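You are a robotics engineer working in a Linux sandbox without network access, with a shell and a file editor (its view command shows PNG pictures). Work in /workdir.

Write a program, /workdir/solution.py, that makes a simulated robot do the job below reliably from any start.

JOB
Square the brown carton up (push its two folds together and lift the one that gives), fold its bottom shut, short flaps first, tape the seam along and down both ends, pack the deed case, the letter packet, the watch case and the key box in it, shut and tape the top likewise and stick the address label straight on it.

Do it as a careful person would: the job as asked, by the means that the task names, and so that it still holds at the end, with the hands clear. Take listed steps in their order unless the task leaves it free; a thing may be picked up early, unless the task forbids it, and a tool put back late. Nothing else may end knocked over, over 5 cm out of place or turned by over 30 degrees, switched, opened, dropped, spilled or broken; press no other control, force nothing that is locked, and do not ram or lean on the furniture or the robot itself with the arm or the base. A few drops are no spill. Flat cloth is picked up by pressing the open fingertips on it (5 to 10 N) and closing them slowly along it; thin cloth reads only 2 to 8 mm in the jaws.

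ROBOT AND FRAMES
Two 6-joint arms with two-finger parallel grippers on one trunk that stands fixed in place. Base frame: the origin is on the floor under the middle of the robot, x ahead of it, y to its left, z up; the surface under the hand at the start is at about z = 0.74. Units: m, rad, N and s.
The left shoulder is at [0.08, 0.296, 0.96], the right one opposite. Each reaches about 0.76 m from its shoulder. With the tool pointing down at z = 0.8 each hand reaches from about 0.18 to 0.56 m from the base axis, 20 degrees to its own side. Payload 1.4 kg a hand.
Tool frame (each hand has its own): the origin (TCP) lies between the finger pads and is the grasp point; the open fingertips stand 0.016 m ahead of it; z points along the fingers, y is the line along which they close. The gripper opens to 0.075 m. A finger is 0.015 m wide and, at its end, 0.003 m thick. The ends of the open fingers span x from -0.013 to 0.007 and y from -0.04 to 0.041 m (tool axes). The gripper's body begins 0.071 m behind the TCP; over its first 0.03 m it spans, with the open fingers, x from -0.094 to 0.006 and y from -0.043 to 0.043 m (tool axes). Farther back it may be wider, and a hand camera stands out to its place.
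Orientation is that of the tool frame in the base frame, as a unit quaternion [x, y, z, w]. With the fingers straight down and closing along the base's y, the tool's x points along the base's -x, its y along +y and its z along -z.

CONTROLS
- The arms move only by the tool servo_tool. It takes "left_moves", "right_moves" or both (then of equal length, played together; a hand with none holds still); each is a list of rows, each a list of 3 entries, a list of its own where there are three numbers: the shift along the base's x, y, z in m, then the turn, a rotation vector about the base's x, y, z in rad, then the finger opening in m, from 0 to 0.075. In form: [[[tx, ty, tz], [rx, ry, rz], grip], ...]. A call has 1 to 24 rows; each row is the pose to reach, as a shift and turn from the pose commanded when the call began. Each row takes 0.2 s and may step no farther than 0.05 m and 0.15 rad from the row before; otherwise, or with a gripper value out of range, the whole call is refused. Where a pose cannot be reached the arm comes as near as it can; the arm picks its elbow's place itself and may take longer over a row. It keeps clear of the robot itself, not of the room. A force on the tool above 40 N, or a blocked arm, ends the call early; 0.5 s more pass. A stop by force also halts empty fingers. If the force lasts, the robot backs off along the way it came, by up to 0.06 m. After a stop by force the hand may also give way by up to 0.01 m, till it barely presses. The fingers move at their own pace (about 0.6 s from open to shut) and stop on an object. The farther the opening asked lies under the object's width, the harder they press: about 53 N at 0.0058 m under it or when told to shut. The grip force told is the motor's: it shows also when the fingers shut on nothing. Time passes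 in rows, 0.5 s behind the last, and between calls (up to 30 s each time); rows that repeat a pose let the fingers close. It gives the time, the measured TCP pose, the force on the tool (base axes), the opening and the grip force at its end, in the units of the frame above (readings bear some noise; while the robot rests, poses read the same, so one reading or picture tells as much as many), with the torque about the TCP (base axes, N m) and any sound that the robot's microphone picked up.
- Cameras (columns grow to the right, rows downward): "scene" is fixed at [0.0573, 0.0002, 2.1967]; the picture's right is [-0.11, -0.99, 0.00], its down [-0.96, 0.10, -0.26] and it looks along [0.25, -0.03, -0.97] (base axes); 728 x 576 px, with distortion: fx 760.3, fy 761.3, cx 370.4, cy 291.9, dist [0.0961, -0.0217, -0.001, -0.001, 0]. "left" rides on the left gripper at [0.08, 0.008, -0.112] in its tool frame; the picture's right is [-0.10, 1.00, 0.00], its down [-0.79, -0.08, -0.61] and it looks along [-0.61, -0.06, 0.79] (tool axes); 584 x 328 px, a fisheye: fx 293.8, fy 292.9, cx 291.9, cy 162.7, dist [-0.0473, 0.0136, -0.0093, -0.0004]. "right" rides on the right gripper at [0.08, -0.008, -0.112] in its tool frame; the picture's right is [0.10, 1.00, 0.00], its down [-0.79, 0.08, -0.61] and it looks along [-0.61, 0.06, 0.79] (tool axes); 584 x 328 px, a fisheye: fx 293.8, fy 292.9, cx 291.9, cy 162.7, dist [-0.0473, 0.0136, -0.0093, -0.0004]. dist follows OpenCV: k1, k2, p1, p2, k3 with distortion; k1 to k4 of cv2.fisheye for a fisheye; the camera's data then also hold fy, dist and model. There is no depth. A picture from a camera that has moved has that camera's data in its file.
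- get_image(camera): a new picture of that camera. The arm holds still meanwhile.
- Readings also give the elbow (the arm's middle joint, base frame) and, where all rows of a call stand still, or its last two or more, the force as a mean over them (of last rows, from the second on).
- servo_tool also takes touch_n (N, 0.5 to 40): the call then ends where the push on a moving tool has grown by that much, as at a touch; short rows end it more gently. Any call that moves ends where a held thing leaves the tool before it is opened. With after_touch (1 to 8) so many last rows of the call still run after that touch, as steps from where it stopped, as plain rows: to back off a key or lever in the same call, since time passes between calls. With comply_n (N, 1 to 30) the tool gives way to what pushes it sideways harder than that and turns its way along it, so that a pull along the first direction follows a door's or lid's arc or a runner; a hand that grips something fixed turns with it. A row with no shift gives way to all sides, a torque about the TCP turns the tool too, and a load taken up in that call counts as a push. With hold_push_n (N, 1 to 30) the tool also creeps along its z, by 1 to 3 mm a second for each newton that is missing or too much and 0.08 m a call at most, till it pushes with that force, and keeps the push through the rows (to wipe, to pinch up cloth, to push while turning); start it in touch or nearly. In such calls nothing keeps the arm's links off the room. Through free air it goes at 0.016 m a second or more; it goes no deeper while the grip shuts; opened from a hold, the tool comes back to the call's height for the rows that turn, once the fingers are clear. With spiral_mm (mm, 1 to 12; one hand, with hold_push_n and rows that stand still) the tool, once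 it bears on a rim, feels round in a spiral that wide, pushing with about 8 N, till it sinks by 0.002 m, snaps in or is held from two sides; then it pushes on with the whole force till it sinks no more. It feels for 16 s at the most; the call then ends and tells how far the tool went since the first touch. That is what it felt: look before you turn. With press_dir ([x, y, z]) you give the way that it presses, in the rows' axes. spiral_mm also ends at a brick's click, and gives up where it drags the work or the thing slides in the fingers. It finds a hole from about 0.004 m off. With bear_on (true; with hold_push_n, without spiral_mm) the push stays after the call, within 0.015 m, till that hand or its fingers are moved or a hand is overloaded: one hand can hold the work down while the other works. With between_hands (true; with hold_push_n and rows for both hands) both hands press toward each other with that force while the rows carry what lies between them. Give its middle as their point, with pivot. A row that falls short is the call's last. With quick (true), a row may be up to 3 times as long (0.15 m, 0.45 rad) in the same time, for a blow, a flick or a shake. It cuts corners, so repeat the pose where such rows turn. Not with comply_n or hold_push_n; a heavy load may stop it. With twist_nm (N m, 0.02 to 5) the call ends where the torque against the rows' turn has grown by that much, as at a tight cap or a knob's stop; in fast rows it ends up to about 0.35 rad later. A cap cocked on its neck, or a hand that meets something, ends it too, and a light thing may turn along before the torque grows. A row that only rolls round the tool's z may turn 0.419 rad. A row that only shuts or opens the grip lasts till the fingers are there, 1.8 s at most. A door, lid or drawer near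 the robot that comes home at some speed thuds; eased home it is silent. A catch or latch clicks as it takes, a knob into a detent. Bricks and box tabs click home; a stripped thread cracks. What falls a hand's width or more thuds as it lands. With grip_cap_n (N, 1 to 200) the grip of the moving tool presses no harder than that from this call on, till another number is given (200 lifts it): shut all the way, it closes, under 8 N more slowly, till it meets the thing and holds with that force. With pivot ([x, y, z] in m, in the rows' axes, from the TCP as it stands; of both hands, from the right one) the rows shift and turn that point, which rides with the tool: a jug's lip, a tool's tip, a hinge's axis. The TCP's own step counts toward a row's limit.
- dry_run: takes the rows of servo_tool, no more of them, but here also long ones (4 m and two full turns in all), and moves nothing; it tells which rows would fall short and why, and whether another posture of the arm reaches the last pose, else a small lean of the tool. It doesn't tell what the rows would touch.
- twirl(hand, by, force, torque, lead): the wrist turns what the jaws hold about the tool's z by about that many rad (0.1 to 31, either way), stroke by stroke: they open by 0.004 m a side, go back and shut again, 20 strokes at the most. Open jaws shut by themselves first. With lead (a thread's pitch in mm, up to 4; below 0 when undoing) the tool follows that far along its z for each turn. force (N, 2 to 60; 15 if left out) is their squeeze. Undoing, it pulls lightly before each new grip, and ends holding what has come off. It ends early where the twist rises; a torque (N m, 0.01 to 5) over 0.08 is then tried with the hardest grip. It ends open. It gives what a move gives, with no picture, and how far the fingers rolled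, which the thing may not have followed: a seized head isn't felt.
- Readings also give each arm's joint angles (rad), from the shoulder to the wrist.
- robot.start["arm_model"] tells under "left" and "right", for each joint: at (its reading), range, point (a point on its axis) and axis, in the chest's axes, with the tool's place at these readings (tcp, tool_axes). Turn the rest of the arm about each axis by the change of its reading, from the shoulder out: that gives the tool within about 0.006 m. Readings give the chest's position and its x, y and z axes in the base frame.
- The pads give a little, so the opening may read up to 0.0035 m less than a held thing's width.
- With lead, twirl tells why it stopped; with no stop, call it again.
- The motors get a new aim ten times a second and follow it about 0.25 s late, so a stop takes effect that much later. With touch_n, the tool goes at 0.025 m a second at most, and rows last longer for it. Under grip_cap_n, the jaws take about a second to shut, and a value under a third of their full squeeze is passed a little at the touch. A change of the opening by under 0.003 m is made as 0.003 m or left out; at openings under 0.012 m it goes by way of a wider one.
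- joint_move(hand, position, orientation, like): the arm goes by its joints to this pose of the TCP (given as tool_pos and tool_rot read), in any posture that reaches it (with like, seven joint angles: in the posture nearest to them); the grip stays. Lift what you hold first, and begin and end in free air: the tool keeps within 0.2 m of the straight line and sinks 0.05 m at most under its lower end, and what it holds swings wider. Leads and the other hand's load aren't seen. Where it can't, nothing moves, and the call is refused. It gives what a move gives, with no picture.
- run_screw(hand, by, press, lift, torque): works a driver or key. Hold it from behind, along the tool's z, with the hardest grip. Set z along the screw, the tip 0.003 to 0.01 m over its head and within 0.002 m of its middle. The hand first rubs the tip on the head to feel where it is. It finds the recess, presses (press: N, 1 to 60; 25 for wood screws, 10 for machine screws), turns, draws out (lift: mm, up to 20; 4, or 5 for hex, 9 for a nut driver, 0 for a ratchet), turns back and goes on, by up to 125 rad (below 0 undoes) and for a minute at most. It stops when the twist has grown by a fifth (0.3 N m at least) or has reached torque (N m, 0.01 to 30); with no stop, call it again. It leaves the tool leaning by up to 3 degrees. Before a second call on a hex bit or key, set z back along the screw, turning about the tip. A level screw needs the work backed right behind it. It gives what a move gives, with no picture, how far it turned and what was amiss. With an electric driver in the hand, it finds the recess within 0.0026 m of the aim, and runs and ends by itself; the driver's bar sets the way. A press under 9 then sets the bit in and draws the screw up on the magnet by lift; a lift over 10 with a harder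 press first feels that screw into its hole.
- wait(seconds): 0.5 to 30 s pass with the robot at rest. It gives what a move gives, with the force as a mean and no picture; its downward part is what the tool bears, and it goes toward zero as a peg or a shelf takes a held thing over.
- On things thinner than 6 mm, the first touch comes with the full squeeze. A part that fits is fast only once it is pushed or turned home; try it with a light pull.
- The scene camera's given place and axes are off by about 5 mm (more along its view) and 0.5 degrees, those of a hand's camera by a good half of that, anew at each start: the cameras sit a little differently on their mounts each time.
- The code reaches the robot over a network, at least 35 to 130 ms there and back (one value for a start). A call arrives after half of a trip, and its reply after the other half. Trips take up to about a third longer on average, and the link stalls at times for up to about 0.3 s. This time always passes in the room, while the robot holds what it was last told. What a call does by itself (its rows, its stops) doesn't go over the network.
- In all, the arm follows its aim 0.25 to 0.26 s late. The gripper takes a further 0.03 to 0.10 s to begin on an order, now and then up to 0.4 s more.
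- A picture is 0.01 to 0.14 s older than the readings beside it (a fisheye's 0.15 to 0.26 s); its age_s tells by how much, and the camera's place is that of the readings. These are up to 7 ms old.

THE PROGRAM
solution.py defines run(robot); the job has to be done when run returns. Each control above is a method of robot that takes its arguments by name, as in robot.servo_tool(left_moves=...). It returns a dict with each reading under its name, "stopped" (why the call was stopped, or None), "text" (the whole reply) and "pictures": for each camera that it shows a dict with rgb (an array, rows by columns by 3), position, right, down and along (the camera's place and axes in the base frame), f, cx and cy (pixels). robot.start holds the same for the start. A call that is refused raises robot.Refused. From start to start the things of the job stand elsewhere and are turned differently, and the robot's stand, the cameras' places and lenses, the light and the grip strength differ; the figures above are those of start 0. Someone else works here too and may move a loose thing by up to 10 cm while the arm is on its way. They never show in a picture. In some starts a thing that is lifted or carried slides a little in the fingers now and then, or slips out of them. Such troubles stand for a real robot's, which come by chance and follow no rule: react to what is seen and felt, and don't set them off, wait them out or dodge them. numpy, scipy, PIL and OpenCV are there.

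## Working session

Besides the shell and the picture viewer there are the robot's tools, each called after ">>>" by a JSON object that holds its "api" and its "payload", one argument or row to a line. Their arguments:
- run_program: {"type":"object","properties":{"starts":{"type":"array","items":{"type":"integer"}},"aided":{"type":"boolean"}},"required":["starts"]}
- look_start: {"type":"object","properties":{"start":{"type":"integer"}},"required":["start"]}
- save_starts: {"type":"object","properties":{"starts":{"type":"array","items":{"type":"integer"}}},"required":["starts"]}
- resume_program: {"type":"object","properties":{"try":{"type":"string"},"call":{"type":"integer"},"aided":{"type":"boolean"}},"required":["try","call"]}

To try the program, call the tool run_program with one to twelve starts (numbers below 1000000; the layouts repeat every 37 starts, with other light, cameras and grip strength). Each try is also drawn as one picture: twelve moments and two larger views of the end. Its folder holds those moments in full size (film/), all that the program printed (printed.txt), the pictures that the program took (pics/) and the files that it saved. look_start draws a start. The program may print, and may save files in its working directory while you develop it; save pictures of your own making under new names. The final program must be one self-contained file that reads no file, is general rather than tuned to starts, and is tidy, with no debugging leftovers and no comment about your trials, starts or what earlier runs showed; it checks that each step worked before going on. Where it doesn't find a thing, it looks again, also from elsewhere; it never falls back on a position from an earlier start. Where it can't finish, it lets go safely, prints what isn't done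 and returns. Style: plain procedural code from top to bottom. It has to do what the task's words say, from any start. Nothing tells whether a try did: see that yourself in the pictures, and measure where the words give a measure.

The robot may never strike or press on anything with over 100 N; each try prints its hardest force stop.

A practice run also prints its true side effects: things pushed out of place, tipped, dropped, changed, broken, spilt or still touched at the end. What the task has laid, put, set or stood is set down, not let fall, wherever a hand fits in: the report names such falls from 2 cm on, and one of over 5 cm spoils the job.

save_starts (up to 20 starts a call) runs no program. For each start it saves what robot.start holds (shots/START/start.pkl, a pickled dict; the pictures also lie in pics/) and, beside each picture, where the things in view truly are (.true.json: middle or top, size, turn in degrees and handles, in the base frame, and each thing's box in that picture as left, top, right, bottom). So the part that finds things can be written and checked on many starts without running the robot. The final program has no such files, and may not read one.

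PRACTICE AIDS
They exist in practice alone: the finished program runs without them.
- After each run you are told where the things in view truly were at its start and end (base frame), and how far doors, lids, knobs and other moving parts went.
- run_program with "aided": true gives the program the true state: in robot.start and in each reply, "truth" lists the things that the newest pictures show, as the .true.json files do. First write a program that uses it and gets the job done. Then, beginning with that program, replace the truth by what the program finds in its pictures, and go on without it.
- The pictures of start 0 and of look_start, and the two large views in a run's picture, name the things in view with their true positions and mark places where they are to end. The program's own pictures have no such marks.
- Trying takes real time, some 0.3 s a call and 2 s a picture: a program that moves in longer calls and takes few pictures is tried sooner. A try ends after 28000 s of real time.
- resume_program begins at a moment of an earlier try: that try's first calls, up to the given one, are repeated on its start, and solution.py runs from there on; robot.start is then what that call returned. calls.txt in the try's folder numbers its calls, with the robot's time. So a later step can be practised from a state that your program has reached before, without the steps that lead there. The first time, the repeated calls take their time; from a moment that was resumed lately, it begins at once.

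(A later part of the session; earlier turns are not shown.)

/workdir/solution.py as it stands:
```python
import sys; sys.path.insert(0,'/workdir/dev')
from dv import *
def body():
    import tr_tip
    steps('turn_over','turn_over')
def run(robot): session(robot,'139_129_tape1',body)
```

```bash
cd /workdir && cat dev/src/h_goods.py dev/src/i_label.py
```

```text
# ---------------------------------------------------------------- handling the goods
# A grip is (turned about, tilt along the thing, shift along it, twist, lean across it).
# The thing turns and leans to suit the jaws as they shut.

# Where the goods go: how far from the seam, how far to the left at least (the right short flap swings deep
# into the carton), and how high over the table.
BERTHS = {"deed case": (0.036, 0.029, 0.008), "letter packet": (-0.03, -0.006, 0.008),
          "watch case": (-0.03, -0.001, 0.032), "key box": (0.036, -0.001, 0.044)}


def on_good(name, spot, grip, above=0.0):
    """The tool's pose on one of the goods."""
    turn, tilt, shift, twist, lean = grip
    point = placed((size_of(name)[2] - 0.017 + 0.012 * abs(lean) + above) * Z, spot) + yawed(spot[2] + turn) @ X * shift
    return tip_pose(point, yawed(spot[2] + turn + twist) @ rot(lean * X) @ rot(-tilt * Y) @ DOWN)


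def plain(grip, lean=0.0):
    return (*grip[:3], 0.0, lean)


def opening_for(name, grip):
    return min(OPEN, size_of(name)[1] + 0.02 + 0.03 * abs(grip[3]) + 0.02 * abs(grip[4]))


def balls_of(name, spot):
    """Centres and radii of balls that fill a loose thing at a spot."""
    if name == "gun":
        return placed(GUN_BALLS[:, :3], spot), GUN_BALLS[:, 3]
    length, width, height = size_of(name)
    thin = min(width, height)
    points = [(x * (length - thin), y * (width - thin), thin / 2) for x in np.linspace(-0.5, 0.5, 4) for y in (-0.5, 0.5)]
    return placed(np.array(points), spot), np.full(8, thin / 2)


def carry_good(hand, name, grip):
    """Tells the arm what it holds."""
    pose, (centres, radii) = on_good(name, np.zeros(3), plain(grip)), balls_of(name, np.zeros(3))
    ARM[hand]["held balls"] = np.column_stack([(centres - pose[0]) @ pose[1], radii])
    ARM[hand]["good"] = name, THINGS.pop(name)["spot"], grip


def packing_poses(hand, name, carton, grip):
    """From beside the open carton over its flaps and down to a good's place in it."""
    s, turn, (across, _, floor) = SIDE[hand], wrap(carton[2], np.pi), BERTHS[name]

    def at(x, y, above, lean):
        place = placed(np.array([x, y + s * (grip[2] - 0.022), 0]), [*carton[:2], turn])
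        return on_good(name, [*place[:2], turn - s * np.pi / 2 - grip[0]], plain(grip, s * lean), above)

    lean, beside = 0.12 * np.sign(across), s * (0.2 + size_of(name)[0] / 2)
    return [at(0, beside + s * 0.04, 0.1, 0), at(0, beside, 0.205, 0.3), at(0, -0.006, 0.205, 0.3), at(across / 3, -0.006, 0.13, 0.1),
            at(across, -0.003, floor + 0.04, lean), at(across, 0, floor + 0.003, lean)]


def picking_poses(name, spot, grip):
    """From where the hand's camera sees one of the goods whole, down to the grip."""
    place, axes, _ = pose = on_good(name, spot, grip)
    return [shifted(pose, axes @ [0.03, 0, -0.08] + 0.025 * Z), shifted(pose, 0.03 * (Z - axes @ Z)), pose]


def gripped_as_meant(hand, name, grip):
    """Whether the hand's camera sees no bare table where the ends of the gripped good should be."""
    (length, _, height), meant, tool, view = size_of(name), on_good(name, np.zeros(3), plain(grip)), true_pose(hand), look(hand)
    ends = (placed(both_ends([(length / 2 - 0.016, 0, height)]), np.zeros(3)) - meant[0]) @ meant[1]
    patches = [mask_of(view, "table")[near(view, view["rays"], tool[0] + tool[1] @ end, 0.005)] for end in ends]
    STATE["fit"] = [(len(patch), int(patch.sum())) for patch in patches]
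    return all(2 * patch.sum() <= len(patch) for patch in patches)


def take_good(hand, name, grip):
    park([other_hand(hand)])
    set_opening([hand], OPEN)
    travel({hand: picking_poses(name, spot_of(name), grip)[0]})
    expect(hand, name)
    poses, width = picking_poses(name, spot_of(name), grip), size_of(name)[1]
    move({hand: poses[1:2]}, 0.02, jaws={hand: opening_for(name, grip)})
    move({hand: poses[2:]}, 0.015)
    set_opening([hand], 0, grip_cap_n=20)
    if opening_of(hand) > width + 0.003:
        pause(1.5)
    if abs(opening_of(hand) - width) > 0.005 or not gripped_as_meant(hand, name, grip):
        raise Trouble("the %s is not rightly between the fingers" % name)
    carry_good(hand, name, grip)
    move({hand: poses[1:2]}, 0.02)


def put_good(hand, name, poses, play_in_jaws=0.01):
    """Takes one of the goods down through some poses, lets go and comes back up."""
    move({hand: poses[:-1]}, 0.015)
    move({hand: poses[-1:]}, 0.008)
    set_opening([hand], min(OPEN, size_of(name)[1] + play_in_jaws), grip_cap_n=200)
    carry_nothing(hand)
    move({hand: poses[::-1]}, 0.015)


def put_on_table(hand, name, spot, grip):
    poses = [shifted(pose, 0.001 * Z) for pose in picking_poses(name, spot, grip)[1:]]
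    travel({hand: poses[0]}, 0.7)
    put_good(hand, name, poses, 0.012 + 0.05 * abs(grip[4]))
    note(name, spot, standing(size_of(name)))


def lay_goods_down():
    """Puts goods that are in the hands back where they were taken from."""
    for hand in HANDS:
        if ARM[hand]["good"]:
            put_on_table(hand, *ARM[hand]["good"])


def picking_room(name, spot, hand, grip):
    """How well a grip suits: the room that it leaves, less something for being askew."""
    poses = picking_poses(name, spot, grip)
    if joints_for(hand, shifted(poses[-1], 0.015 * yawed(heading_of(hand, spot)) @ X)) is None:
        return -1.0
    free = room(hand, poses, opening_for(name, grip), [name])
    return min(0.02, free) - np.abs(grip) @ [0, 0.003, 0.02, 0.015, 0.012]


def packing_choice(name, spot, skews=(0, 0.2, -0.2)):
    """The room, the hand and the grip of the best way from a spot into the carton."""
    choices = [(hand, (turn, 0.2, s * max(0, BERTHS[name][1] + 0.022 * s), twist, lean))
               for hand, s in SIDE.items() for turn, twist, lean in itertools.product((0, np.pi), skews, skews)]
    return max((picking_room(name, spot, *choice), *choice) for choice in choices)


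def clearance(name, spot, boxes):
    return min(box_gap(*balls_of(name, spot), box) for box in boxes)


def boxes_but(*names):
    return [box for name, thing in THINGS.items() if name not in names for box in thing["boxes"]]


def free_spots(name):
    """Spots, nearest first, where one of the goods would be out of the way and in reach for packing."""
    start, boxes = spot_of(name), boxes_but(name) + STATE["kept free"] + gun_areas(STATE["gun's stand"])
    spots = np.array(list(itertools.product(np.arange(0.24, 0.58, 0.025), np.arange(-0.75, 0.76, 0.025),
                                            start[2] + np.arange(-4, 5) * np.pi / 8)))
    spots = sorted(spots[within_table(spots) > 0.04], key=lambda spot: apart(spot, start))
    for gap, spot in itertools.product((0.03, 0.016), spots):
        if (within_table(balls_of(name, spot)[0]).min() > 0.015 and clearance(name, spot, boxes) > gap
                and packing_choice(name, spot, [0])[0] > gap / 2):
            yield spot


def lies_flat(name):
    return size_of(name)[2] == GOODS[name][0][2]


def draw_near(name):
    """Draws one of the goods toward the nearer arm and turns it to point that way. Tells whether there was a way."""
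    spot = spot_of(name)
    hand = HANDS[int(spot[1] < 0)]
    heading = heading_of(hand, spot)
    off = wrap(spot[2] - heading, np.pi)
    spot[2], point = heading + off, size_of(name)[2] * Z
    strokes = itertools.product((0.1, 0.06, 0.03, 0.015), (1, 0.7, 0.4, 0), (0, 0.5, -0.5, 1, -1))
    for length, share, aside in sorted(strokes, key=lambda stroke: -stroke[0] * np.cos(stroke[2]) - 0.07 * stroke[1] * abs(off)):
        end = spot - length * yawed(heading + aside) @ X - share * off * Z
        if clearance(name, end, boxes_but(name)) < 0.012:
            continue
        for tilt, roll in itertools.product((0.2, 0.45, 0.6, GRIPPY), [0] if share else [0, 1.3, -1.3, 1.9, -1.9]):
            way = dragging(hand, spot, end, point, tilt, roll)
            if room(hand, way, 0.015, [name]) > 0.005:
                park([other_hand(hand)])
                drag({hand: way}, 0 if roll else 0.015)
                return True
    return False


def best_grips(name):
    """The best ways (room, hand, grip) to take one of the goods where it is."""
    shift = 0.5 * size_of(name)[0] - 0.02
    grips = itertools.product((0, np.pi), (-0.25, 0, 0.2, 0.45, 0.7, 0.85, 1.0), (0, shift, -shift),
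                              (0, 0.2, -0.2, 0.4, -0.4), (0, 0.25, -0.25))
    choices = sorted((picking_room(name, spot_of(name), hand, grip), hand, grip) for grip in grips for hand in HANDS)[::-1]
    return [choice for choice in choices[:20] if choice[0] > choices[0][0] - 0.004]


def put_aside(name, least_room=0.005):
    """Carries one of the goods to a free spot and leaves it lying flat there. Tells whether there was a way."""
    lay_goods_down()
    for strokes in range(4):
        locate(name)
        choices = best_grips(name)
        if choices[0][0] > 0.007 or strokes == 3 or not draw_near(name):
            break
    for end in free_spots(name) if choices[0][0] > least_room else []:
        for (_, hand, grip), lean in itertools.product(choices, [0] if lies_flat(name) else [0.8, -0.8]):
            if picking_room(name, end, hand, plain(grip, lean)) > 0.008 - 0.01 * abs(lean):
                take_good(hand, name, grip)
                put_on_table(hand, name, end, plain(grip, lean))
                STATE["size", name] = GOODS[name][0]
                return True
    return False


def in_carton(name):
    """Whether one of the goods shows through the carton's opening."""
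    return share_of(look("scene"), GOODS[name][1], *top_of(ONE_END_SHUT), (0.075, 0.115)) > 0.004


def pack_one(name):
    lay_goods_down()
    if name not in THINGS:
        park()
        if in_carton(name):
            return
    locate(name)
    if (packing_choice(name, spot_of(name))[0] < 0.005 or not lies_flat(name)) and put_aside(name, -0.012):
        locate(name)
    locate_carton(tube(ONE_END_SHUT))
    freedom, hand, grip = packing_choice(name, spot_of(name))
    if freedom < -0.005 or not lies_flat(name):
        raise Trouble("the %s cannot be taken as it lies" % name)
    take_good(hand, name, grip)
    poses = packing_poses(hand, name, spot_of("carton"), grip)
    travel({hand: poses[0]}, 0.7)
    expect_carton()
    move({hand: poses[1:3]})
    put_good(hand, name, poses[2:])


def pack():
    STATE["kept free"] = []
    for name in BERTHS:
        persist(pack_one, name, tries=7)


# ---------------------------------------------------------------- the label

LABEL_OFF_SEAM = 0.033


def on_label(spot, height, grip, back=0.0, dip=0.0):
    """The tool's pose round the label's free end; grip is (swung to the side, tilted down, side of the camera)."""
    swing, tilt, side = grip
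    axes = yawed(spot[2] + swing) @ rot([0, tilt + dip, 0]) @ axes_from(X, side * Y)
    point = placed(np.array([0.016 - LABEL[0] / 2, -0.022 * np.sin(swing), height]), spot)
    return tip_pose(point - back * axes[:, 2], axes)


def label_spot(carton):
    """Where the label belongs: lengthwise on the far long flap."""
    turn = wrap(carton[2], np.pi)
    return np.array([*placed(LABEL_OFF_SEAM * X, [*carton[:2], turn])[:2], turn - np.pi / 2])


def label_poses(grip, carton):
    """The left hand's poses at the feeder and over the carton."""
    feeder, height = spot_of("feeder"), FEEDER[2] + 0.004
    taking = [on_label(feeder, height + up, grip, back, dip)
              for up, back, dip in ((0, 0.05, 0), (0, 0, 0), (0.008, 0, 0), (0.03, 0, -0.1), (0.06, 0, -0.2), (0.12, 0, -0.25))]
    laying = [on_label(label_spot(carton), BOTH_ENDS_SHUT + up, grip, 0, -0.05) for up in (0.08, 0.008, 0.013)]
    return taking, laying


def pressing(along, force=0.0, above=0.0):
    """The right fingertips side by side on the label."""
    middle, axes = top_of(BOTH_ENDS_SHUT)
    tool = rot(0.3 * rotvec(axes)) @ axes_from(0.6 * Y - 0.8 * Z, -Y)
    return tip_pose(middle + axes @ [LABEL_OFF_SEAM, along, above + 0.002], tool, -force * Z)


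def label_choice():
    """The left hand's grip on the label, and the carton's spot, that leave most room."""
    def score(choice):
        (taking, laying), carton = label_poses(*choice), box_round(tube(BOTH_ENDS_SHUT), choice[1])
        free = min(box_gap(*arm_balls("left", pose, 0.03), carton) for pose in taking)
        return min(0.02, free, room("left", taking + laying, 0.03, ["feeder", "carton"])) - 0.03 * apart(choice[1], work)

    work = STATE["work spot"]
    grips = [(swing, tilt, side) for tilt in (0.4, 0.5) for swing in (0, 0.4, -0.4) for side in (-1, 1)]
    return max(itertools.product(grips, [work + [0, y, turn] for y in (0, -0.05, -0.1) for turn in (0, 0.7)]), key=score)


def label_in_hand():
    pause()
    view, tool = look("left"), true_pose("left")
    return mask_of(view, "white")[near(view, view["rays"], tool[0] + tool[1] @ [0, 0, 0.05], 0.03)].mean() > 0.03


def take_label(grip):
    locate("feeder")
    eyes = [placed(np.array([back, 0, 0.22]), spot_of("feeder")) for back in (-0.17, -0.22, -0.27, -0.12)]
    set_opening(["left"], OPEN)
    if look_from("left", eyes, placed(FEEDER * Z - 0.02 * X, spot_of("feeder"))):
        expect("left", "feeder")
    taking, laying = label_poses(grip, spot_of("carton"))
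    set_opening(["left"], 0.03)
    travel({"left": taking[0]})
    move({"left": taking[1:2]}, 0.01)
    set_opening(["left"], 0)
    move({"left": taking[2:]}, 0.005)
    travel({"left": laying[0]}, 0.6)
    if not label_in_hand():
        raise Trouble("the label is not between the fingers")


def stick_label():
    grip, stand = label_choice()
    persist(turn_to, stand + round(spot_of("carton")[2] / np.pi) * np.pi * Z, BOTH_ENDS_SHUT)
    persist(take_label, grip)
    locate_carton(tube(BOTH_ENDS_SHUT), free=["right"])
    _, laying = label_poses(grip, spot_of("carton"))
    set_opening(["right"], 0.045)
    travel({"right": pressing(-0.1, 0, 0.06)})
    move({"left": laying[:2]}, 0.005)
    move({"right": [pressing(-0.03, 0, 0.01)]}, 0.015)
    move({"right": [pressing(-0.03), pressing(-0.03, 6)]}, 0.004)
    move({"left": laying[2:]}, 0.002, jaws={"left": 0.01})
    back = -unit(laying[2][1] @ Z * [1, 1, 0])
    move({"left": [shifted(laying[2], 0.03 * back)]}, 0.004)
    move({"left": [shifted(laying[2], 0.06 * back + 0.06 * Z)]})
    park(["left"])
    move({"right": [pressing(along, force, above) for along in (-0.03, -0.01, 0.01, 0.03, 0.048, -0.048)
                    for force, above in ((0, 0.006), (0, 0), (6, 0), (12, 0), (12, 0), (0, 0), (0, 0.006))]}, 0.01)
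    move({"right": [pressing(-0.1, 0, 0.08)]})
    park()
    locate_carton(tube(BOTH_ENDS_SHUT))
    middle, axes = top_of(BOTH_ENDS_SHUT)
    if share_of(look("scene"), "white", middle + LABEL_OFF_SEAM * axes @ X, axes, (0.025, 0.04)) < 0.35:
        raise Trouble("the label does not lie on the carton")
```

```bash
cd /workdir && cat dev/dv.py dev/w.sh dev/ed.py dev/solo.sh dev/lg.sh
```

```text
"""dev harness: builds the program from src/, adds logging, checkpoints and truth"""
import glob,os,pickle,sys,types,copy
import numpy as np
np.set_printoptions(precision=3,suppress=True,linewidth=170)
def source(): return ''.join(open(f).read() for f in sorted(glob.glob('/workdir/dev/src/*.py')))
J=types.ModuleType('job'); open('/tmp/job.py','w').write(source()); exec(compile(source(),'/tmp/job.py','exec'),J.__dict__)
STOPLEN=[110]; TR={}; LOG=[]; VIEWS=[]
def fake(): return type(getattr(J.STATE['robot'],'robot',J.STATE['robot'])).__name__=='Fake'
class Spy:
    def __init__(s,r): s.robot=r; s.start=r.start; s.Refused=r.Refused
    def servo_tool(s,**k):
        r=s.robot.servo_tool(**k)
        if r['stopped']: print('   STOP t%.0f'%r['time_s'],r['stopped'][11:].split('(the read')[0].split(';')[0].replace('the force on the tool passed its limit at',''),where()[-36:],*['%s %s F%s<-%s'%(h[0]+'*'*(h+'_moves' in k),((r[h+'_tool_pos']-J.ARM[h]['sent'][0])*1000).round(),r[h+'_force'],J.STATE['reply'][h+'_force']) for h in J.HANDS])
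        for l in r['text'].split('\n'):
            if 'heard: rip' in l: continue
            if 'stops so far' not in l and not l.startswith(('time_s','left_','right_','chest','left joints','right joints','stopped')): print('   NOTE t%.0f'%r['time_s'],l[:170])
        return r
    def wait(s,**k): return s.robot.wait(**k)
    def joint_move(s,**k): return s.robot.joint_move(**k)
    def get_image(s,camera):
        r=s.robot.get_image(camera=camera)
        for t in r.get('truth') or []: TR[t['name']]=t
        s.last=r; return r
_play=J.play
def play(paths,jaws=(),**k):
    worst={}
    for h,P in paths.items():
        o=J.other_hand(h)
        for i,p in enumerate(P):
            op=paths[o][min(i,len(paths[o])-1)] if o in paths else J.ARM[o]['aim']
            names=['table','plate']+[n for n,t in J.THINGS.items() for b in t['boxes']]+['arm','ik']
            g=np.r_[J.gaps(h,p,J.arm_balls(o,op,J.ARM[o]['opening'])),min(J.reach_margin(h,p),.01)]; g[0]+=.006; g[-2]+=.005
            for n,d in zip(names,g):
                if n not in QUIET and d<worst.get((h[0],n),(-.002,))[0]: worst[h[0],n]=(round(float(d),3),i,len(P))
    if worst: print('   WARN',worst,where())
    if not fake() and any(n=='plate' and v[0]<-.012 for (h,n),v in worst.items()): raise RuntimeError('plate or ik')
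    _play(paths,jaws,**k); return True
QUIET={'carton'}
J.play=play
_look=J.look
def look(c):
    v=_look(c); v['rgb']=J.STATE['robot'].last['pictures'][c]['rgb']; v['lens']={k:x for k,x in J.STATE['robot'].last['pictures'][c].items() if k!='rgb'}
    v['truth']=J.STATE['robot'].last.get('truth'); v['arm']=copy.deepcopy(J.ARM); v['t']=J.STATE['reply']['time_s']; VIEWS.append({k:x for k,x in v.items() if k not in('rays','colour')}); return v
J.look=look
def start(robot,name=None):
    spy=Spy(robot)
    if 'left_tool_pos' not in spy.start: spy.start=robot.wait(seconds=.5)
    J.begin(spy)
    if name:
        a,b,c,t=pickle.load(open('/workdir/dev/ck/%s.pkl'%name,'rb')); J.STATE.update(a); [J.ARM[h].update(b[h]) for h in b]; J.THINGS.update(c); TR.update(t)
        if fake(): robot.cmd={h:J.ARM[h]['sent'] for h in J.HANDS}; J.STATE['reply']=robot.out()
def state(): return {k:v for k,v in J.STATE.items() if k not in('robot','reply') and k[0]!='rays'}
def mark(name):
    if fake(): return
    J.pause()
    pickle.dump((state(),J.ARM,J.THINGS,TR),open('/workdir/dev/ck/%s.pkl'%name,'wb'))
    open('/workdir/dev/ck/%s.txt'%name,'w').write('%s %.1f'%(os.getcwd(),J.STATE['reply']['time_s']))
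def finish():
    if fake(): return
    pickle.dump(([{k:x for k,x in v.items() if k not in('rays','colour')} for v in VIEWS],LOG,state(),J.ARM,J.THINGS),open('views.pkl','wb'))
def st(h,tag=''):
    if fake(): return
    p,R=J.true_pose(h); a=J.ARM[h]['aim']; r=J.STATE['reply']
    print(tag,h[0],'t%.0f'%r['time_s'],p,'err',((p-a[0])*1000).round(1),np.degrees(J.rotvec(R@a[1].T)).round(1),'F',r[h+'_force'],'w',r[h+'_gripper_width'])
def carton(tag='',cam='scene'):
    J.look(cam); out=[]
    for t in J.STATE['robot'].last.get('truth') or []:
        n=t['name']
        if n=='brown carton': out.append('C %s yaw %s tilt %s'%(t['centre'],t['yaw'],t['tilt']))
        elif n=='brown carton inside': out.append('I %s'%t['top'])
        elif n.startswith('brown carton') and 'now' in t and abs(t['now'])>=1 and 'back wall' not in n: out.append(''.join(w[:2] for w in n.split()[2:4])+' %.0f'%t['now'])
    print(tag,'' if fake() else ' | '.join(sorted(out)))
def load(run):
    """offline: views of a run, with the program's state as at its end"""
    d=sorted(glob.glob('/workdir/runs/*'),key=os.path.getmtime)[-1] if run=='last' else glob.glob('/workdir/runs/%s*'%run)[0]
    V,L,a,b,c=pickle.load(open(d+'/views.pkl','rb'))
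    for k in [k for k in J.STATE if k[0]=='rays']: del J.STATE[k]
    J.STATE.update(a); J.ARM.update(b); J.THINGS.clear(); J.THINGS.update(c)
    for v in V:
        if v['camera']!='scene': J.STATE['reply']={v['camera']+'_joint angles':np.insert(v['joints'],2,0)}
        v.update(J.view_of(v['camera'],dict(v['lens'],rgb=v['rgb'])))
    return V,L
def pixels(v,P):
    import cam
    c=dict(v['lens']); p,R=J.camera_pose(v); c['position']=p; c['right'],c['down'],c['along']=R.T; c['dist']=np.array(c['dist']); c['rgb']=v['rgb']
    return c if P is None else cam.project(c,P)
def from_truth(s):
    from layouts import truth
    T=dict(TR) if s is None else {**truth(s),**TR}
    for n,(size,_) in J.GOODS.items():
      if n in T: J.note(n,[*T[n]['centre'][:2],np.radians(T[n]['yaw'])],J.standing(size))
    t=T['address label']; a=np.radians(t['yaw']+90); J.note('feeder',[t['centre'][0]+.026*np.cos(a),t['centre'][1]+.026*np.sin(a),a],J.standing(J.FEEDER))
    if 'red tape gun' not in T: return
    t=T['red tape gun']; J.note('gun',[*t['centre'][:2],np.radians(t['yaw'])],J.standing([.11,.11,.06])+[.033,.007,0],J.standing([.13,.022,.045])+[-.088,-.017,0],J.standing([.07,.05,.06])+[.12,-.037,0])
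X,Y,Z=np.eye(3); rad=np.radians; deg=np.degrees

def walls(t=''):
    J.look('scene'); r=J.STATE['reply']
    if fake(): return
    new={x['name'][13:]:x for x in J.STATE['robot'].last.get('truth') or [] if x['name'].startswith('brown carton ')}
    a=[180-x['now'] if n=='back wall' else x['now'] for n,x in new.items() if n.endswith('wall') and 'now' in x]
    print(t,'t%.0f'%r['time_s'],r['left_force'],r['right_force'],'a',a[:1],*['%s%s'%(h[0],new[h+' wall']['centre']) for h in ('left','right','back') if h+' wall' in new][:2],
      *['%s%s %.0f'%(h[0],e[0],new['%s %s flap'%(h,e)]['now']) for e in('bottom','top') for h in('left','right','front','back') if abs(new.get('%s %s flap'%(h,e),{'now':0})['now'])>=1])
    return a[0] if a else None

def true_rim(look=True):
    if look: J.look('scene')
    l,r=(np.array(TR['brown carton %s wall'%h]['centre']) for h in J.HANDS); d=l-r
    yaw=np.arctan2(-d[0],d[1]); c=(l+r)/2+[0,0,.051]-np.array(GAUGE)
    J.note('carton',[c[0],c[1],yaw],J.standing([.17,.26,c[2]-.74+.08]))
    return c,J.yawed(yaw)
GAUGE=[.007,.004,0]

def gun_spot():
    t=TR['red tape gun']; return np.array([t['centre'][0]-GAUGE[0],t['centre'][1]-GAUGE[1],rad(t['yaw'])])
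def gun(tag='',cams=('scene',)):
    for c in cams:
        J.look(c)
        if fake(): return
        for t in J.STATE['robot'].last.get('truth') or []:
            if 'tape' in t['name'] or 'gun' in t['name']: print(tag,c,{k:v for k,v in t.items() if k not in('box',)})
def P(*a,**k): assert J.play(*a,**k)
def M(*a,**k): J.move(*a,**k)
R,L='right','left'

def roller(tag,rim):
    if fake(): return
    p,A=J.true_pose(R); r=(p+A@J.ARM[R]['point']-rim[0])@rim[1]; a=J.ARM[R]['aim']; w=(a[0]+a[1]@J.ARM[R]['point']-rim[0])@rim[1]; rp=J.STATE['reply']
    print(tag,'t%.0f'%rp['time_s'],'roller',(r*1000).round(0),'err',((r-w)*1000).round(1),'rot',deg(J.rotvec(A@a[1].T)).round(1),'F',rp['right_force'],rp['right_ft_torque'])

_loc=J.find_carton
def find_carton(*a,**k):
    if fake(): return np.pi/2
    r=_loc(*a,**k); T={t['name']:t for t in J.STATE['robot'].last.get('truth') or []}; i=T.get('brown carton inside'); f=J.STATE.get('fit')
    print('  carton t%.0f'%J.STATE['reply']['time_s'],r and round(deg(r)),J.THINGS['carton']['spot'],f and '%.2f'%f[0],f and f[1]*1000,'true',i and (i['top'],i['yaw']),
      *['%s%s %.0f'%(h[0],e[0],T['brown carton %s %s flap'%(h,e)]['now']) for e in('bottom','top') for h in('left','right','front','back') if abs(T.get('brown carton %s %s flap'%(h,e),{'now':0})['now'])>=1])
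    return r
J.find_carton=find_carton
def pick_gun(g,s=None):
    J.carry_nothing(R); s=J.STATE['gun spot'] if s is None else s; J.ARM[R]['opening']=.06; J.THINGS.pop('gun',None)
    J.travel({R:J.at_gun(s,g,.1)}); M({R:[J.at_gun(s,g)]},.02); J.set_opening([R],0); J.carry_gun(g); M({R:[J.at_gun(s,g,.15)]},.02); J.STATE['gun spot']=s
def drop_gun(g):
    s=J.STATE['gun spot']; J.travel({R:J.at_gun(s,g,.1)}); M({R:[J.at_gun(s,g,.01)]},.02); M({R:[J.at_gun(s,g,0)]},.004); J.carry_nothing(R); P({R:[J.ARM[R]['aim']]}); J.set_opening([R],.06); M({R:[J.at_gun(s,g,.12)]})
    J.note('gun',s,J.standing([.11,.11,.06])+[.033,.007,0],J.standing([.13,.022,.045])+[-.088,-.017,0],J.standing([.07,.05,.06])+[.12,-.037,0])

def where():
    import traceback
    return ' '.join('%s:%d'%(f.name,f.lineno) for f in traceback.extract_stack() if f.filename.endswith(('job.py','solution.py')) and f.name not in('move','play','persist','<lambda>'))[-60:]

_find=J.find
def find(name,views):
    if fake(): return True
    r=_find(name,views); t={t['name']:t for t in J.STATE['robot'].last.get('truth') or []}.get({'gun':'red tape gun','feeder':'address label'}.get(name,name))
    s=J.THINGS[name]['spot'] if r else None
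    print('  find',name,views[0]['camera'],s,'%.2f'%J.STATE['fit'] if r else '','err',r and t and (((s[:2]-t['centre'][:2])*1000).round(),round(deg(J.wrap(s[2]-rad(t['yaw']),np.pi/2)))))
    return r
J.find=find
_op=J.opening_of
def opening_of(h):
    if not fake(): return _op(h)
    f=sys._getframe(1)
    return f.f_locals.get('width',.021 if 'gun' in f.f_code.co_name else .003) if J.ARM.get(h) and J.ARM[h]['opening']==0 else _op(h)
J.opening_of=opening_of
def label(tag,cams=('right',)):
    for c in cams:
        J.look(c)
    if not fake(): print(tag,J.STATE['reply']['left_force'],J.STATE['reply']['left_gripper_width'],[{k:v for k,v in t.items() if k not in('box','name','size')} for t in J.STATE['robot'].last.get('truth') or [] if 'address' in t['name']])

STEPS=[('look_round',J.look_round),('make_room',J.make_room),('square_up',lambda:J.persist(J.square_up,tries=6)),('bottom',lambda:J.shut(J.ONE_END_SHUT)),('tape1',lambda:J.tape_seam(J.ONE_END_SHUT)),
 ('turn_over',J.turn_over),('pack',J.pack),('top',J.shut_top),('tape2',lambda:J.tape_seam(J.BOTH_ENDS_SHUT)),('label',J.stick_label),('return_gun',J.return_gun)]
def wrapper(name):
    def deco(f):
        old=getattr(J,name); setattr(J,name,lambda *a,**k:f(old,*a,**k))
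    return deco
def now(): return 't%.0f'%J.STATE['reply']['time_s']
@wrapper('look')
def _(old,c): return {'camera':c} if fake() and J.THINGS else old(c)
@wrapper('find_lying_carton')
def _(old,v):
    if fake() and 'rays' not in v:
        if J.STATE.pop('dragged',0): J.note('carton',J.STATE['opening spot'],J.FLAT)
        return .035
    r=old(v); t=TR.get('brown carton')
    if not fake(): print('  lying',now(),r,J.spot_of('carton'),'true',t and (t['centre'],t['yaw']))
    return r
@wrapper('drag')
def _(old,ways,*a):
    J.STATE['dragged']=len(ways)==2
    old(ways,*a)
@wrapper('share_of')
def _(old,v,colour,*a):
    if fake(): return 1
    r=old(v,colour,*a); print('  share',v['camera'],colour,'%.2f'%r); return r
@wrapper('grip_as_seen')
def _(old):
    if fake(): return J.gun_grip(*J.TAPING_GRIP)
    try: return old()
    finally: print('  grip',J.STATE['fit'])
@wrapper('put_aside')
def _(old,n,*k):
    a=J.spot_of(n) if n in J.THINGS else None; r=old(n,*k); fake() and r or print('  aside',n,a,r and J.spot_of(n)); return r
@wrapper('persist')
def _(old,step,*a,**k):
    def loud(*a):
        try: return step(*a)
        except J.Trouble as e:
            import traceback
            print('  !!',now(),step.__name__,str(e)[:150],' '.join('%s:%d'%(f.name,f.lineno) for f in traceback.extract_tb(e.__traceback__) if f.filename.endswith('job.py') and f.name not in('move','play'))); raise
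    return old(loud,*a,**dict(k,tries=1) if fake() else k)
@wrapper('label_in_hand')
def _(old): return fake() or old()
def quiet(fn,thing):
    @wrapper(fn)
    def _(old,*a):
        n=thing(*a); QUIET.add(n)
        try: return old(*a)
        finally: QUIET.discard(n)
quiet('take_good',lambda h,n,g:n); quiet('take_gun',lambda g:'gun'); quiet('take_label',lambda g:'feeder')

TRACE=[]
@wrapper('play')
def _(old,paths,*a,**k):
    try: return old(paths,*a,**k)
    finally:
        if TRACE and not fake():
            w=where().split()[-2:]
            for c in TRACE[1:]: J.look(c)
            walls('   > '+' '.join(w)+' '+' '.join('%s%s w%.3f'%(h[0],((J.true_pose(h)[0]-J.ARM[h]['aim'][0])*1000).round().astype(int),_op(h)) for h in paths))
def session(robot,ck,body):
    """runs body with the log in a file; prints the troubles only"""
    import contextlib,io,traceback
    start(robot,ck); tag=os.path.basename(os.getcwd()).replace('start',''); J.STATE['tag']=tag; buf=open('log.txt','w',buffering=1) if not fake() else sys.stdout
    with contextlib.redirect_stdout(buf):
        try: body(); print('# END',now())
        except Exception as e: print('FAILED',now(),repr(e)[:200],' '.join('%s:%d'%(f.name,f.lineno) for f in traceback.extract_tb(e.__traceback__)[1:] if f.name not in('_','loud','persist','<lambda>'))); carton('end')
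        finally: finish()
    if fake(): return
    buf.close(); print(''.join([l[:160].rstrip()+'\n' for l in open('log.txt') if l.startswith(('  !!','FAILED','# END'))][-6:]))
def steps(first,last):
    names=[n for n,_ in STEPS]
    for name,step in STEPS[names.index(first):names.index(last)+1]:
        print('#',name,now()); step(); mark('%s_%s'%(J.STATE['tag'],name))
@wrapper('feel_table')
def _(old,poses):
    if fake(): return
    QUIET.add('table'); t=TRACE[:]; TRACE.clear(); old(poses); TRACE.extend(t); QUIET.discard('table'); print('  felt',*['%s %.1f'%(h[0],J.ARM[h]['felt']*1000) for h in poses])
@wrapper('mount_by_fingers')
def _(old,v):
    r=old(v); print('  mount',(r*1000).round(1)); return r
@wrapper('push_flap')
def _(old,h,*a):
    r=old(h,*a); fake() or print("  flap",h,"%.1f N"%r); return r
@wrapper('lag_of')
def _(old,*a): return 0 if fake() else old(*a)
@wrapper('roll')
def _(old,top,places,**k):
    try: return old(top,places,**k)
    finally:
      if fake(): J.STATE['tape heard']=True
      else:
        t={x['name']:x for x in J.STATE['reply'].get('truth') or []}; off=''
        if ROLLER_TRUTH:
            J.STATE['robot'].get_image('scene'); J.STATE['robot'].get_image(R); g=TR['red tape gun']; c,hd=np.array(g['centre']),np.array(g['handles'][0]); i=TR['brown carton']; a=rad(i['yaw']); a=J.wrap(a,np.pi/2)
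            d=(c+(c-hd)*.142/.093-i['centre']); d[1]=places[-1][0]; d=d@J.yawed(a)@X; off=round((d-np.sign(d)*.0815)*1000+3.5)
        print('  roll',places[-1][:2],'err',*['%.0f'%(-1000*J.lag_of(R,w)) for w in np.eye(3)],'true x',off,J.STATE['reply']['right_force'],J.STATE['tape heard'])
ROLLER_TRUTH=[]
@wrapper('take_good')
def _(old,h,n,g):
    print('  take',n,h[0],J.spot_of(n),np.array(g),'room %.3f'%J.picking_room(n,J.spot_of(n),h,g),'' if J.lies_flat(n) else J.size_of(n)) if not fake() or J.picking_room(n,J.spot_of(n),h,g)<.008 else 0
    return old(h,n,g)
@wrapper('dragging')
def _(old,h,a,b,p,*k): J.STATE['stroke']=(b-a,k); return old(h,a,b,p,*k)
@wrapper('draw_near')
def _(old,n):
    a=J.spot_of(n); QUIET.add(n); r=old(n); QUIET.discard(n); print('  draw',n,a,r and J.STATE['stroke'])
    if r and fake(): J.note(n,a+J.STATE['stroke'][0],J.THINGS[n]['body'])
    return r
@wrapper('label_choice')
def _(old):
    r=old(); t,l=J.label_poses(*r); c=J.box_round(J.tube(J.BOTH_ENDS_SHUT),r[1])
    print('  label',r[0],r[1]-J.STATE['work spot'],'%.3f %.3f'%(min(J.box_gap(*J.arm_balls(L,p,.03),c) for p in t),J.room(L,t+l,.03,['feeder','carton']))); return r
@wrapper('route')
def _(old,h,goal,*a):
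    r=old(h,goal,*a); b=J.ARM[h]['held balls']
    if r and len(b) and fake():
        c=np.array([p[0]+p[1]@b[:,:3].mean(0) for p in [J.ARM[h]['aim']]+r]); rr=np.hypot(c[:,0]-.06,c[:,1]-.3*J.SIDE[h]); w=J.within_table(c); e=[0,-1]
        print('  way',J.ARM[h]['good'][0][:3] if J.ARM[h]['good'] else 'gun',len(r),'len %.2f up %.2f r %.2f %.2f in %.2f %.2f'%(np.linalg.norm(np.diff(c,axis=0),axis=1).sum(),c[:,2].max()-c[e,2].max(),rr.max(),rr[e].max(),w.min(),w[e].min()))
    return r
@wrapper('gripped_as_meant')
def _(f,*a):
    if fake(): return True
    r=f(*a); print('   ends',J.STATE['fit'],r); return r
#!/bin/bash
# w.sh FIRST LAST [CK] [extra python]
ck=None; [ -n "$3" ] && ck="'$3'"
cat > /workdir/solution.py <<E
import sys; sys.path.insert(0,'/workdir/dev')
from dv import *
def body():
    ${4:-pass}
    steps('$1','$2')
def run(robot): session(robot,$ck,body)
E
[ -n "$3" ] && python /workdir/dev/ck.py $3
exit 0
def sub(f,a,b):
    import glob
    f=glob.glob('/workdir/dev/src/%s*'%f)[0] if len(f)==1 else f
    s=open(f).read(); assert s.count(a)==1,(f,a,s.count(a)); open(f,'w').write(s.replace(a,b))
def fun(f,name,new):
    """replaces a top-level function"""
    import glob,re
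    f=glob.glob('/workdir/dev/src/%s*'%f)[0] if len(f)==1 else f
    s=open(f).read(); m=re.search(r'^def %s\(.*?(?=^\S|\Z)'%name,s+'',re.S|re.M); assert m,name
    m=re.compile(r'^def %s\(.*\n(?:(?:[ \t].*)?\n)*'%name,re.M).search(s); old=m.group(0); tail=old[len(old.rstrip('\n')):]
    open(f,'w').write(s.replace(old,(new.strip('\n')+tail) if new else ''))
#!/bin/bash
cd /workdir; cat dev/src/*.py | grep -v '^ *STATE\["fit"\] = ' > solution.py; python -m pyflakes solution.py 2>/dev/null; python -c "import ast;ast.parse(open('solution.py').read())"; wc -l solution.py
#!/bin/bash
# lg.sh RUN [from-pattern] : a run's log, shortened
for f in /workdir/runs/$1*/log.txt; do echo "== $(basename $(dirname $f))"; sed -n "/${2:-.}/,\$p" $f | sed 's/fold_short_flaps/fsf/g;s/fold_long_flaps/flf/g;s/shut:[0-9]* //;s/, / /g;s/  */ /g;s/ 0\./ ./g;s/\[0\./[./g;s/-0\./-./g' | cut -c1-${3:-200}; done
```

```bash
cd /workdir && cat dev/fake.py dev/pl.sh; cat dev/gunpath.py; ls runs | tail -20; df -h . | tail -1
```

```text
"""kinematic stand-in: python fake.py START [lx,ly,lz rx,ry,rz]"""
import sys,pickle,importlib.util
sys.path.insert(0,'/workdir/dev')
from kin import *
from layouts import truth
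class Fake:
    class Refused(Exception): pass
    fake=True
    def __init__(s,n,start=None):
        s.start=start or pickle.load(open(f'/workdir/shots/{n}/start.pkl','rb')); s.T=list(truth(n).values()); s.start['truth']=s.T
        s.r=dict(s.start); s.cmd={h:(np.array(s.r[h+'_tool_pos']),Rot.from_quat(s.r[h+'_tool_rot']).as_matrix()) for h in('left','right')}
    def out(s):
        r=dict(s.r); r['stopped']=None; r['text']='time_s heard: rip'
        for h,(p,R) in s.cmd.items():
            r[h+'_tool_pos']=p; r[h+'_tool_rot']=Rot.from_matrix(R).as_quat(); q=ik(h,p,R)
            if q is not None: r[h+'_joint angles']=np.insert(q,2,0)
            r[h+'_mean force']=[0,0,0]
        return r
    def servo_tool(s,left_moves=None,right_moves=None,**kw):
        for h,m in (('left',left_moves),('right',right_moves)):
            if m:
                a=np.array([[0,0,0]]+[r[0] for r in m]); assert np.linalg.norm(np.diff(a,axis=0),axis=1).max()<=(.15 if kw.get('quick') else .05)
                s.cmd[h]=(s.cmd[h][0]+m[-1][0],rv(m[-1][1])@s.cmd[h][1]); s.r[h+'_gripper_width']=m[-1][2]
        s.r['time_s']+=.2*len(left_moves or right_moves)+.6
        return s.out()
    def wait(s,seconds): s.r['time_s']+=seconds; return s.out()
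    def get_image(s,camera): return {'pictures':s.start['pictures'],'truth':s.T}
if __name__=='__main__':
    f=Fake(int(sys.argv[1]))
    D=np.array([[-1,0,0],[0,1,0],[0,0,-1.]])
    for h,a in zip(('left','right'),sys.argv[2:]):
        f.cmd[h]=(np.array(eval(a),float),D)
    f.start.update(f.out())
    sp=importlib.util.spec_from_file_location('s','/workdir/solution.py'); m=importlib.util.module_from_spec(sp); sp.loader.exec_module(m); m.run(f)
    print('time',f.r['time_s'])
#!/bin/bash
cd /workdir; (python dev/plans.py "list($1)[::2]" $2 > /tmp/p1.txt 2>&1 &  python dev/plans.py "list($1)[1::2]" $2 > /tmp/p2.txt 2>&1; wait)
cat /tmp/p1.txt /tmp/p2.txt | grep -v '^   flat\|^   t \|TROUBLE' | sed 's/, / /g;s/  */ /g;s/ 0\./ ./g;s/\[0\./[./g;s/-0\./-./g' | cut -c1-150 | awk '/^==/{s=$2;next}{print s":"$0}'
import sys; sys.path.insert(0,'/workdir/dev')
from world import *
import dv,io,contextlib
import matplotlib; matplotlib.use('Agg'); import matplotlib.pyplot as plt
T=[]
_p=J.play
def play(paths,*a,**k):
    if J.ARM['right']['weight'] and 'right' in paths:
        for p in paths['right']:
            B=J.ARM['right']['held balls']; C=p[0]+B[:,:3]@p[1].T
            T.append([*(p[0]+p[1]@J.ARM['right']['weight'][0][0]),*C[-1],(C[:,2]-B[:,3]).min()-.74])
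    return _p(paths,*a,**k)
J.play=play
S=eval(sys.argv[1]); f,A=plt.subplots(2,len(S),figsize=(2.4*len(S),5))
for i,s in enumerate(S):
    J.STATE.clear(); load_world(s)
    with contextlib.redirect_stdout(io.StringIO()):
        for name,step in dv.STEPS[1:4]: step()
        T.clear(); J.STATE.update({"seam held": True, "strip begun": False}); J.tape_once(J.ONE_END_SHUT)
    t=np.array(T); A[0,i].plot(-t[:,1],t[:,0],'b',-t[:,4],t[:,3],'r'); A[0,i].axis([-.1,.7,.1,.8]); A[0,i].set_title('%d %.1f'%(s,J.STATE["gun's stand"][2])); A[0,i].axhline(J.STATE['table edges'][0,0],c='k'); A[0,i].axvline(-J.STATE['table edges'][0,1],c='k'); A[1,i].plot(t[:,6]); A[1,i].set_ylim(0,.3)
plt.tight_layout(); plt.savefig('/workdir/v/a.png',dpi=80)
135_start112
135_start115
135_start116
135_start117
136_start115
137_start118
137_start119
137_start120
137_start121
137_start122
137_start123
138_start122
139_start119
139_start124
139_start125
139_start127
139_start129
139_start130
140_start129
141_start129
/dev/vda        252G  7.3G   74G   9% /
```

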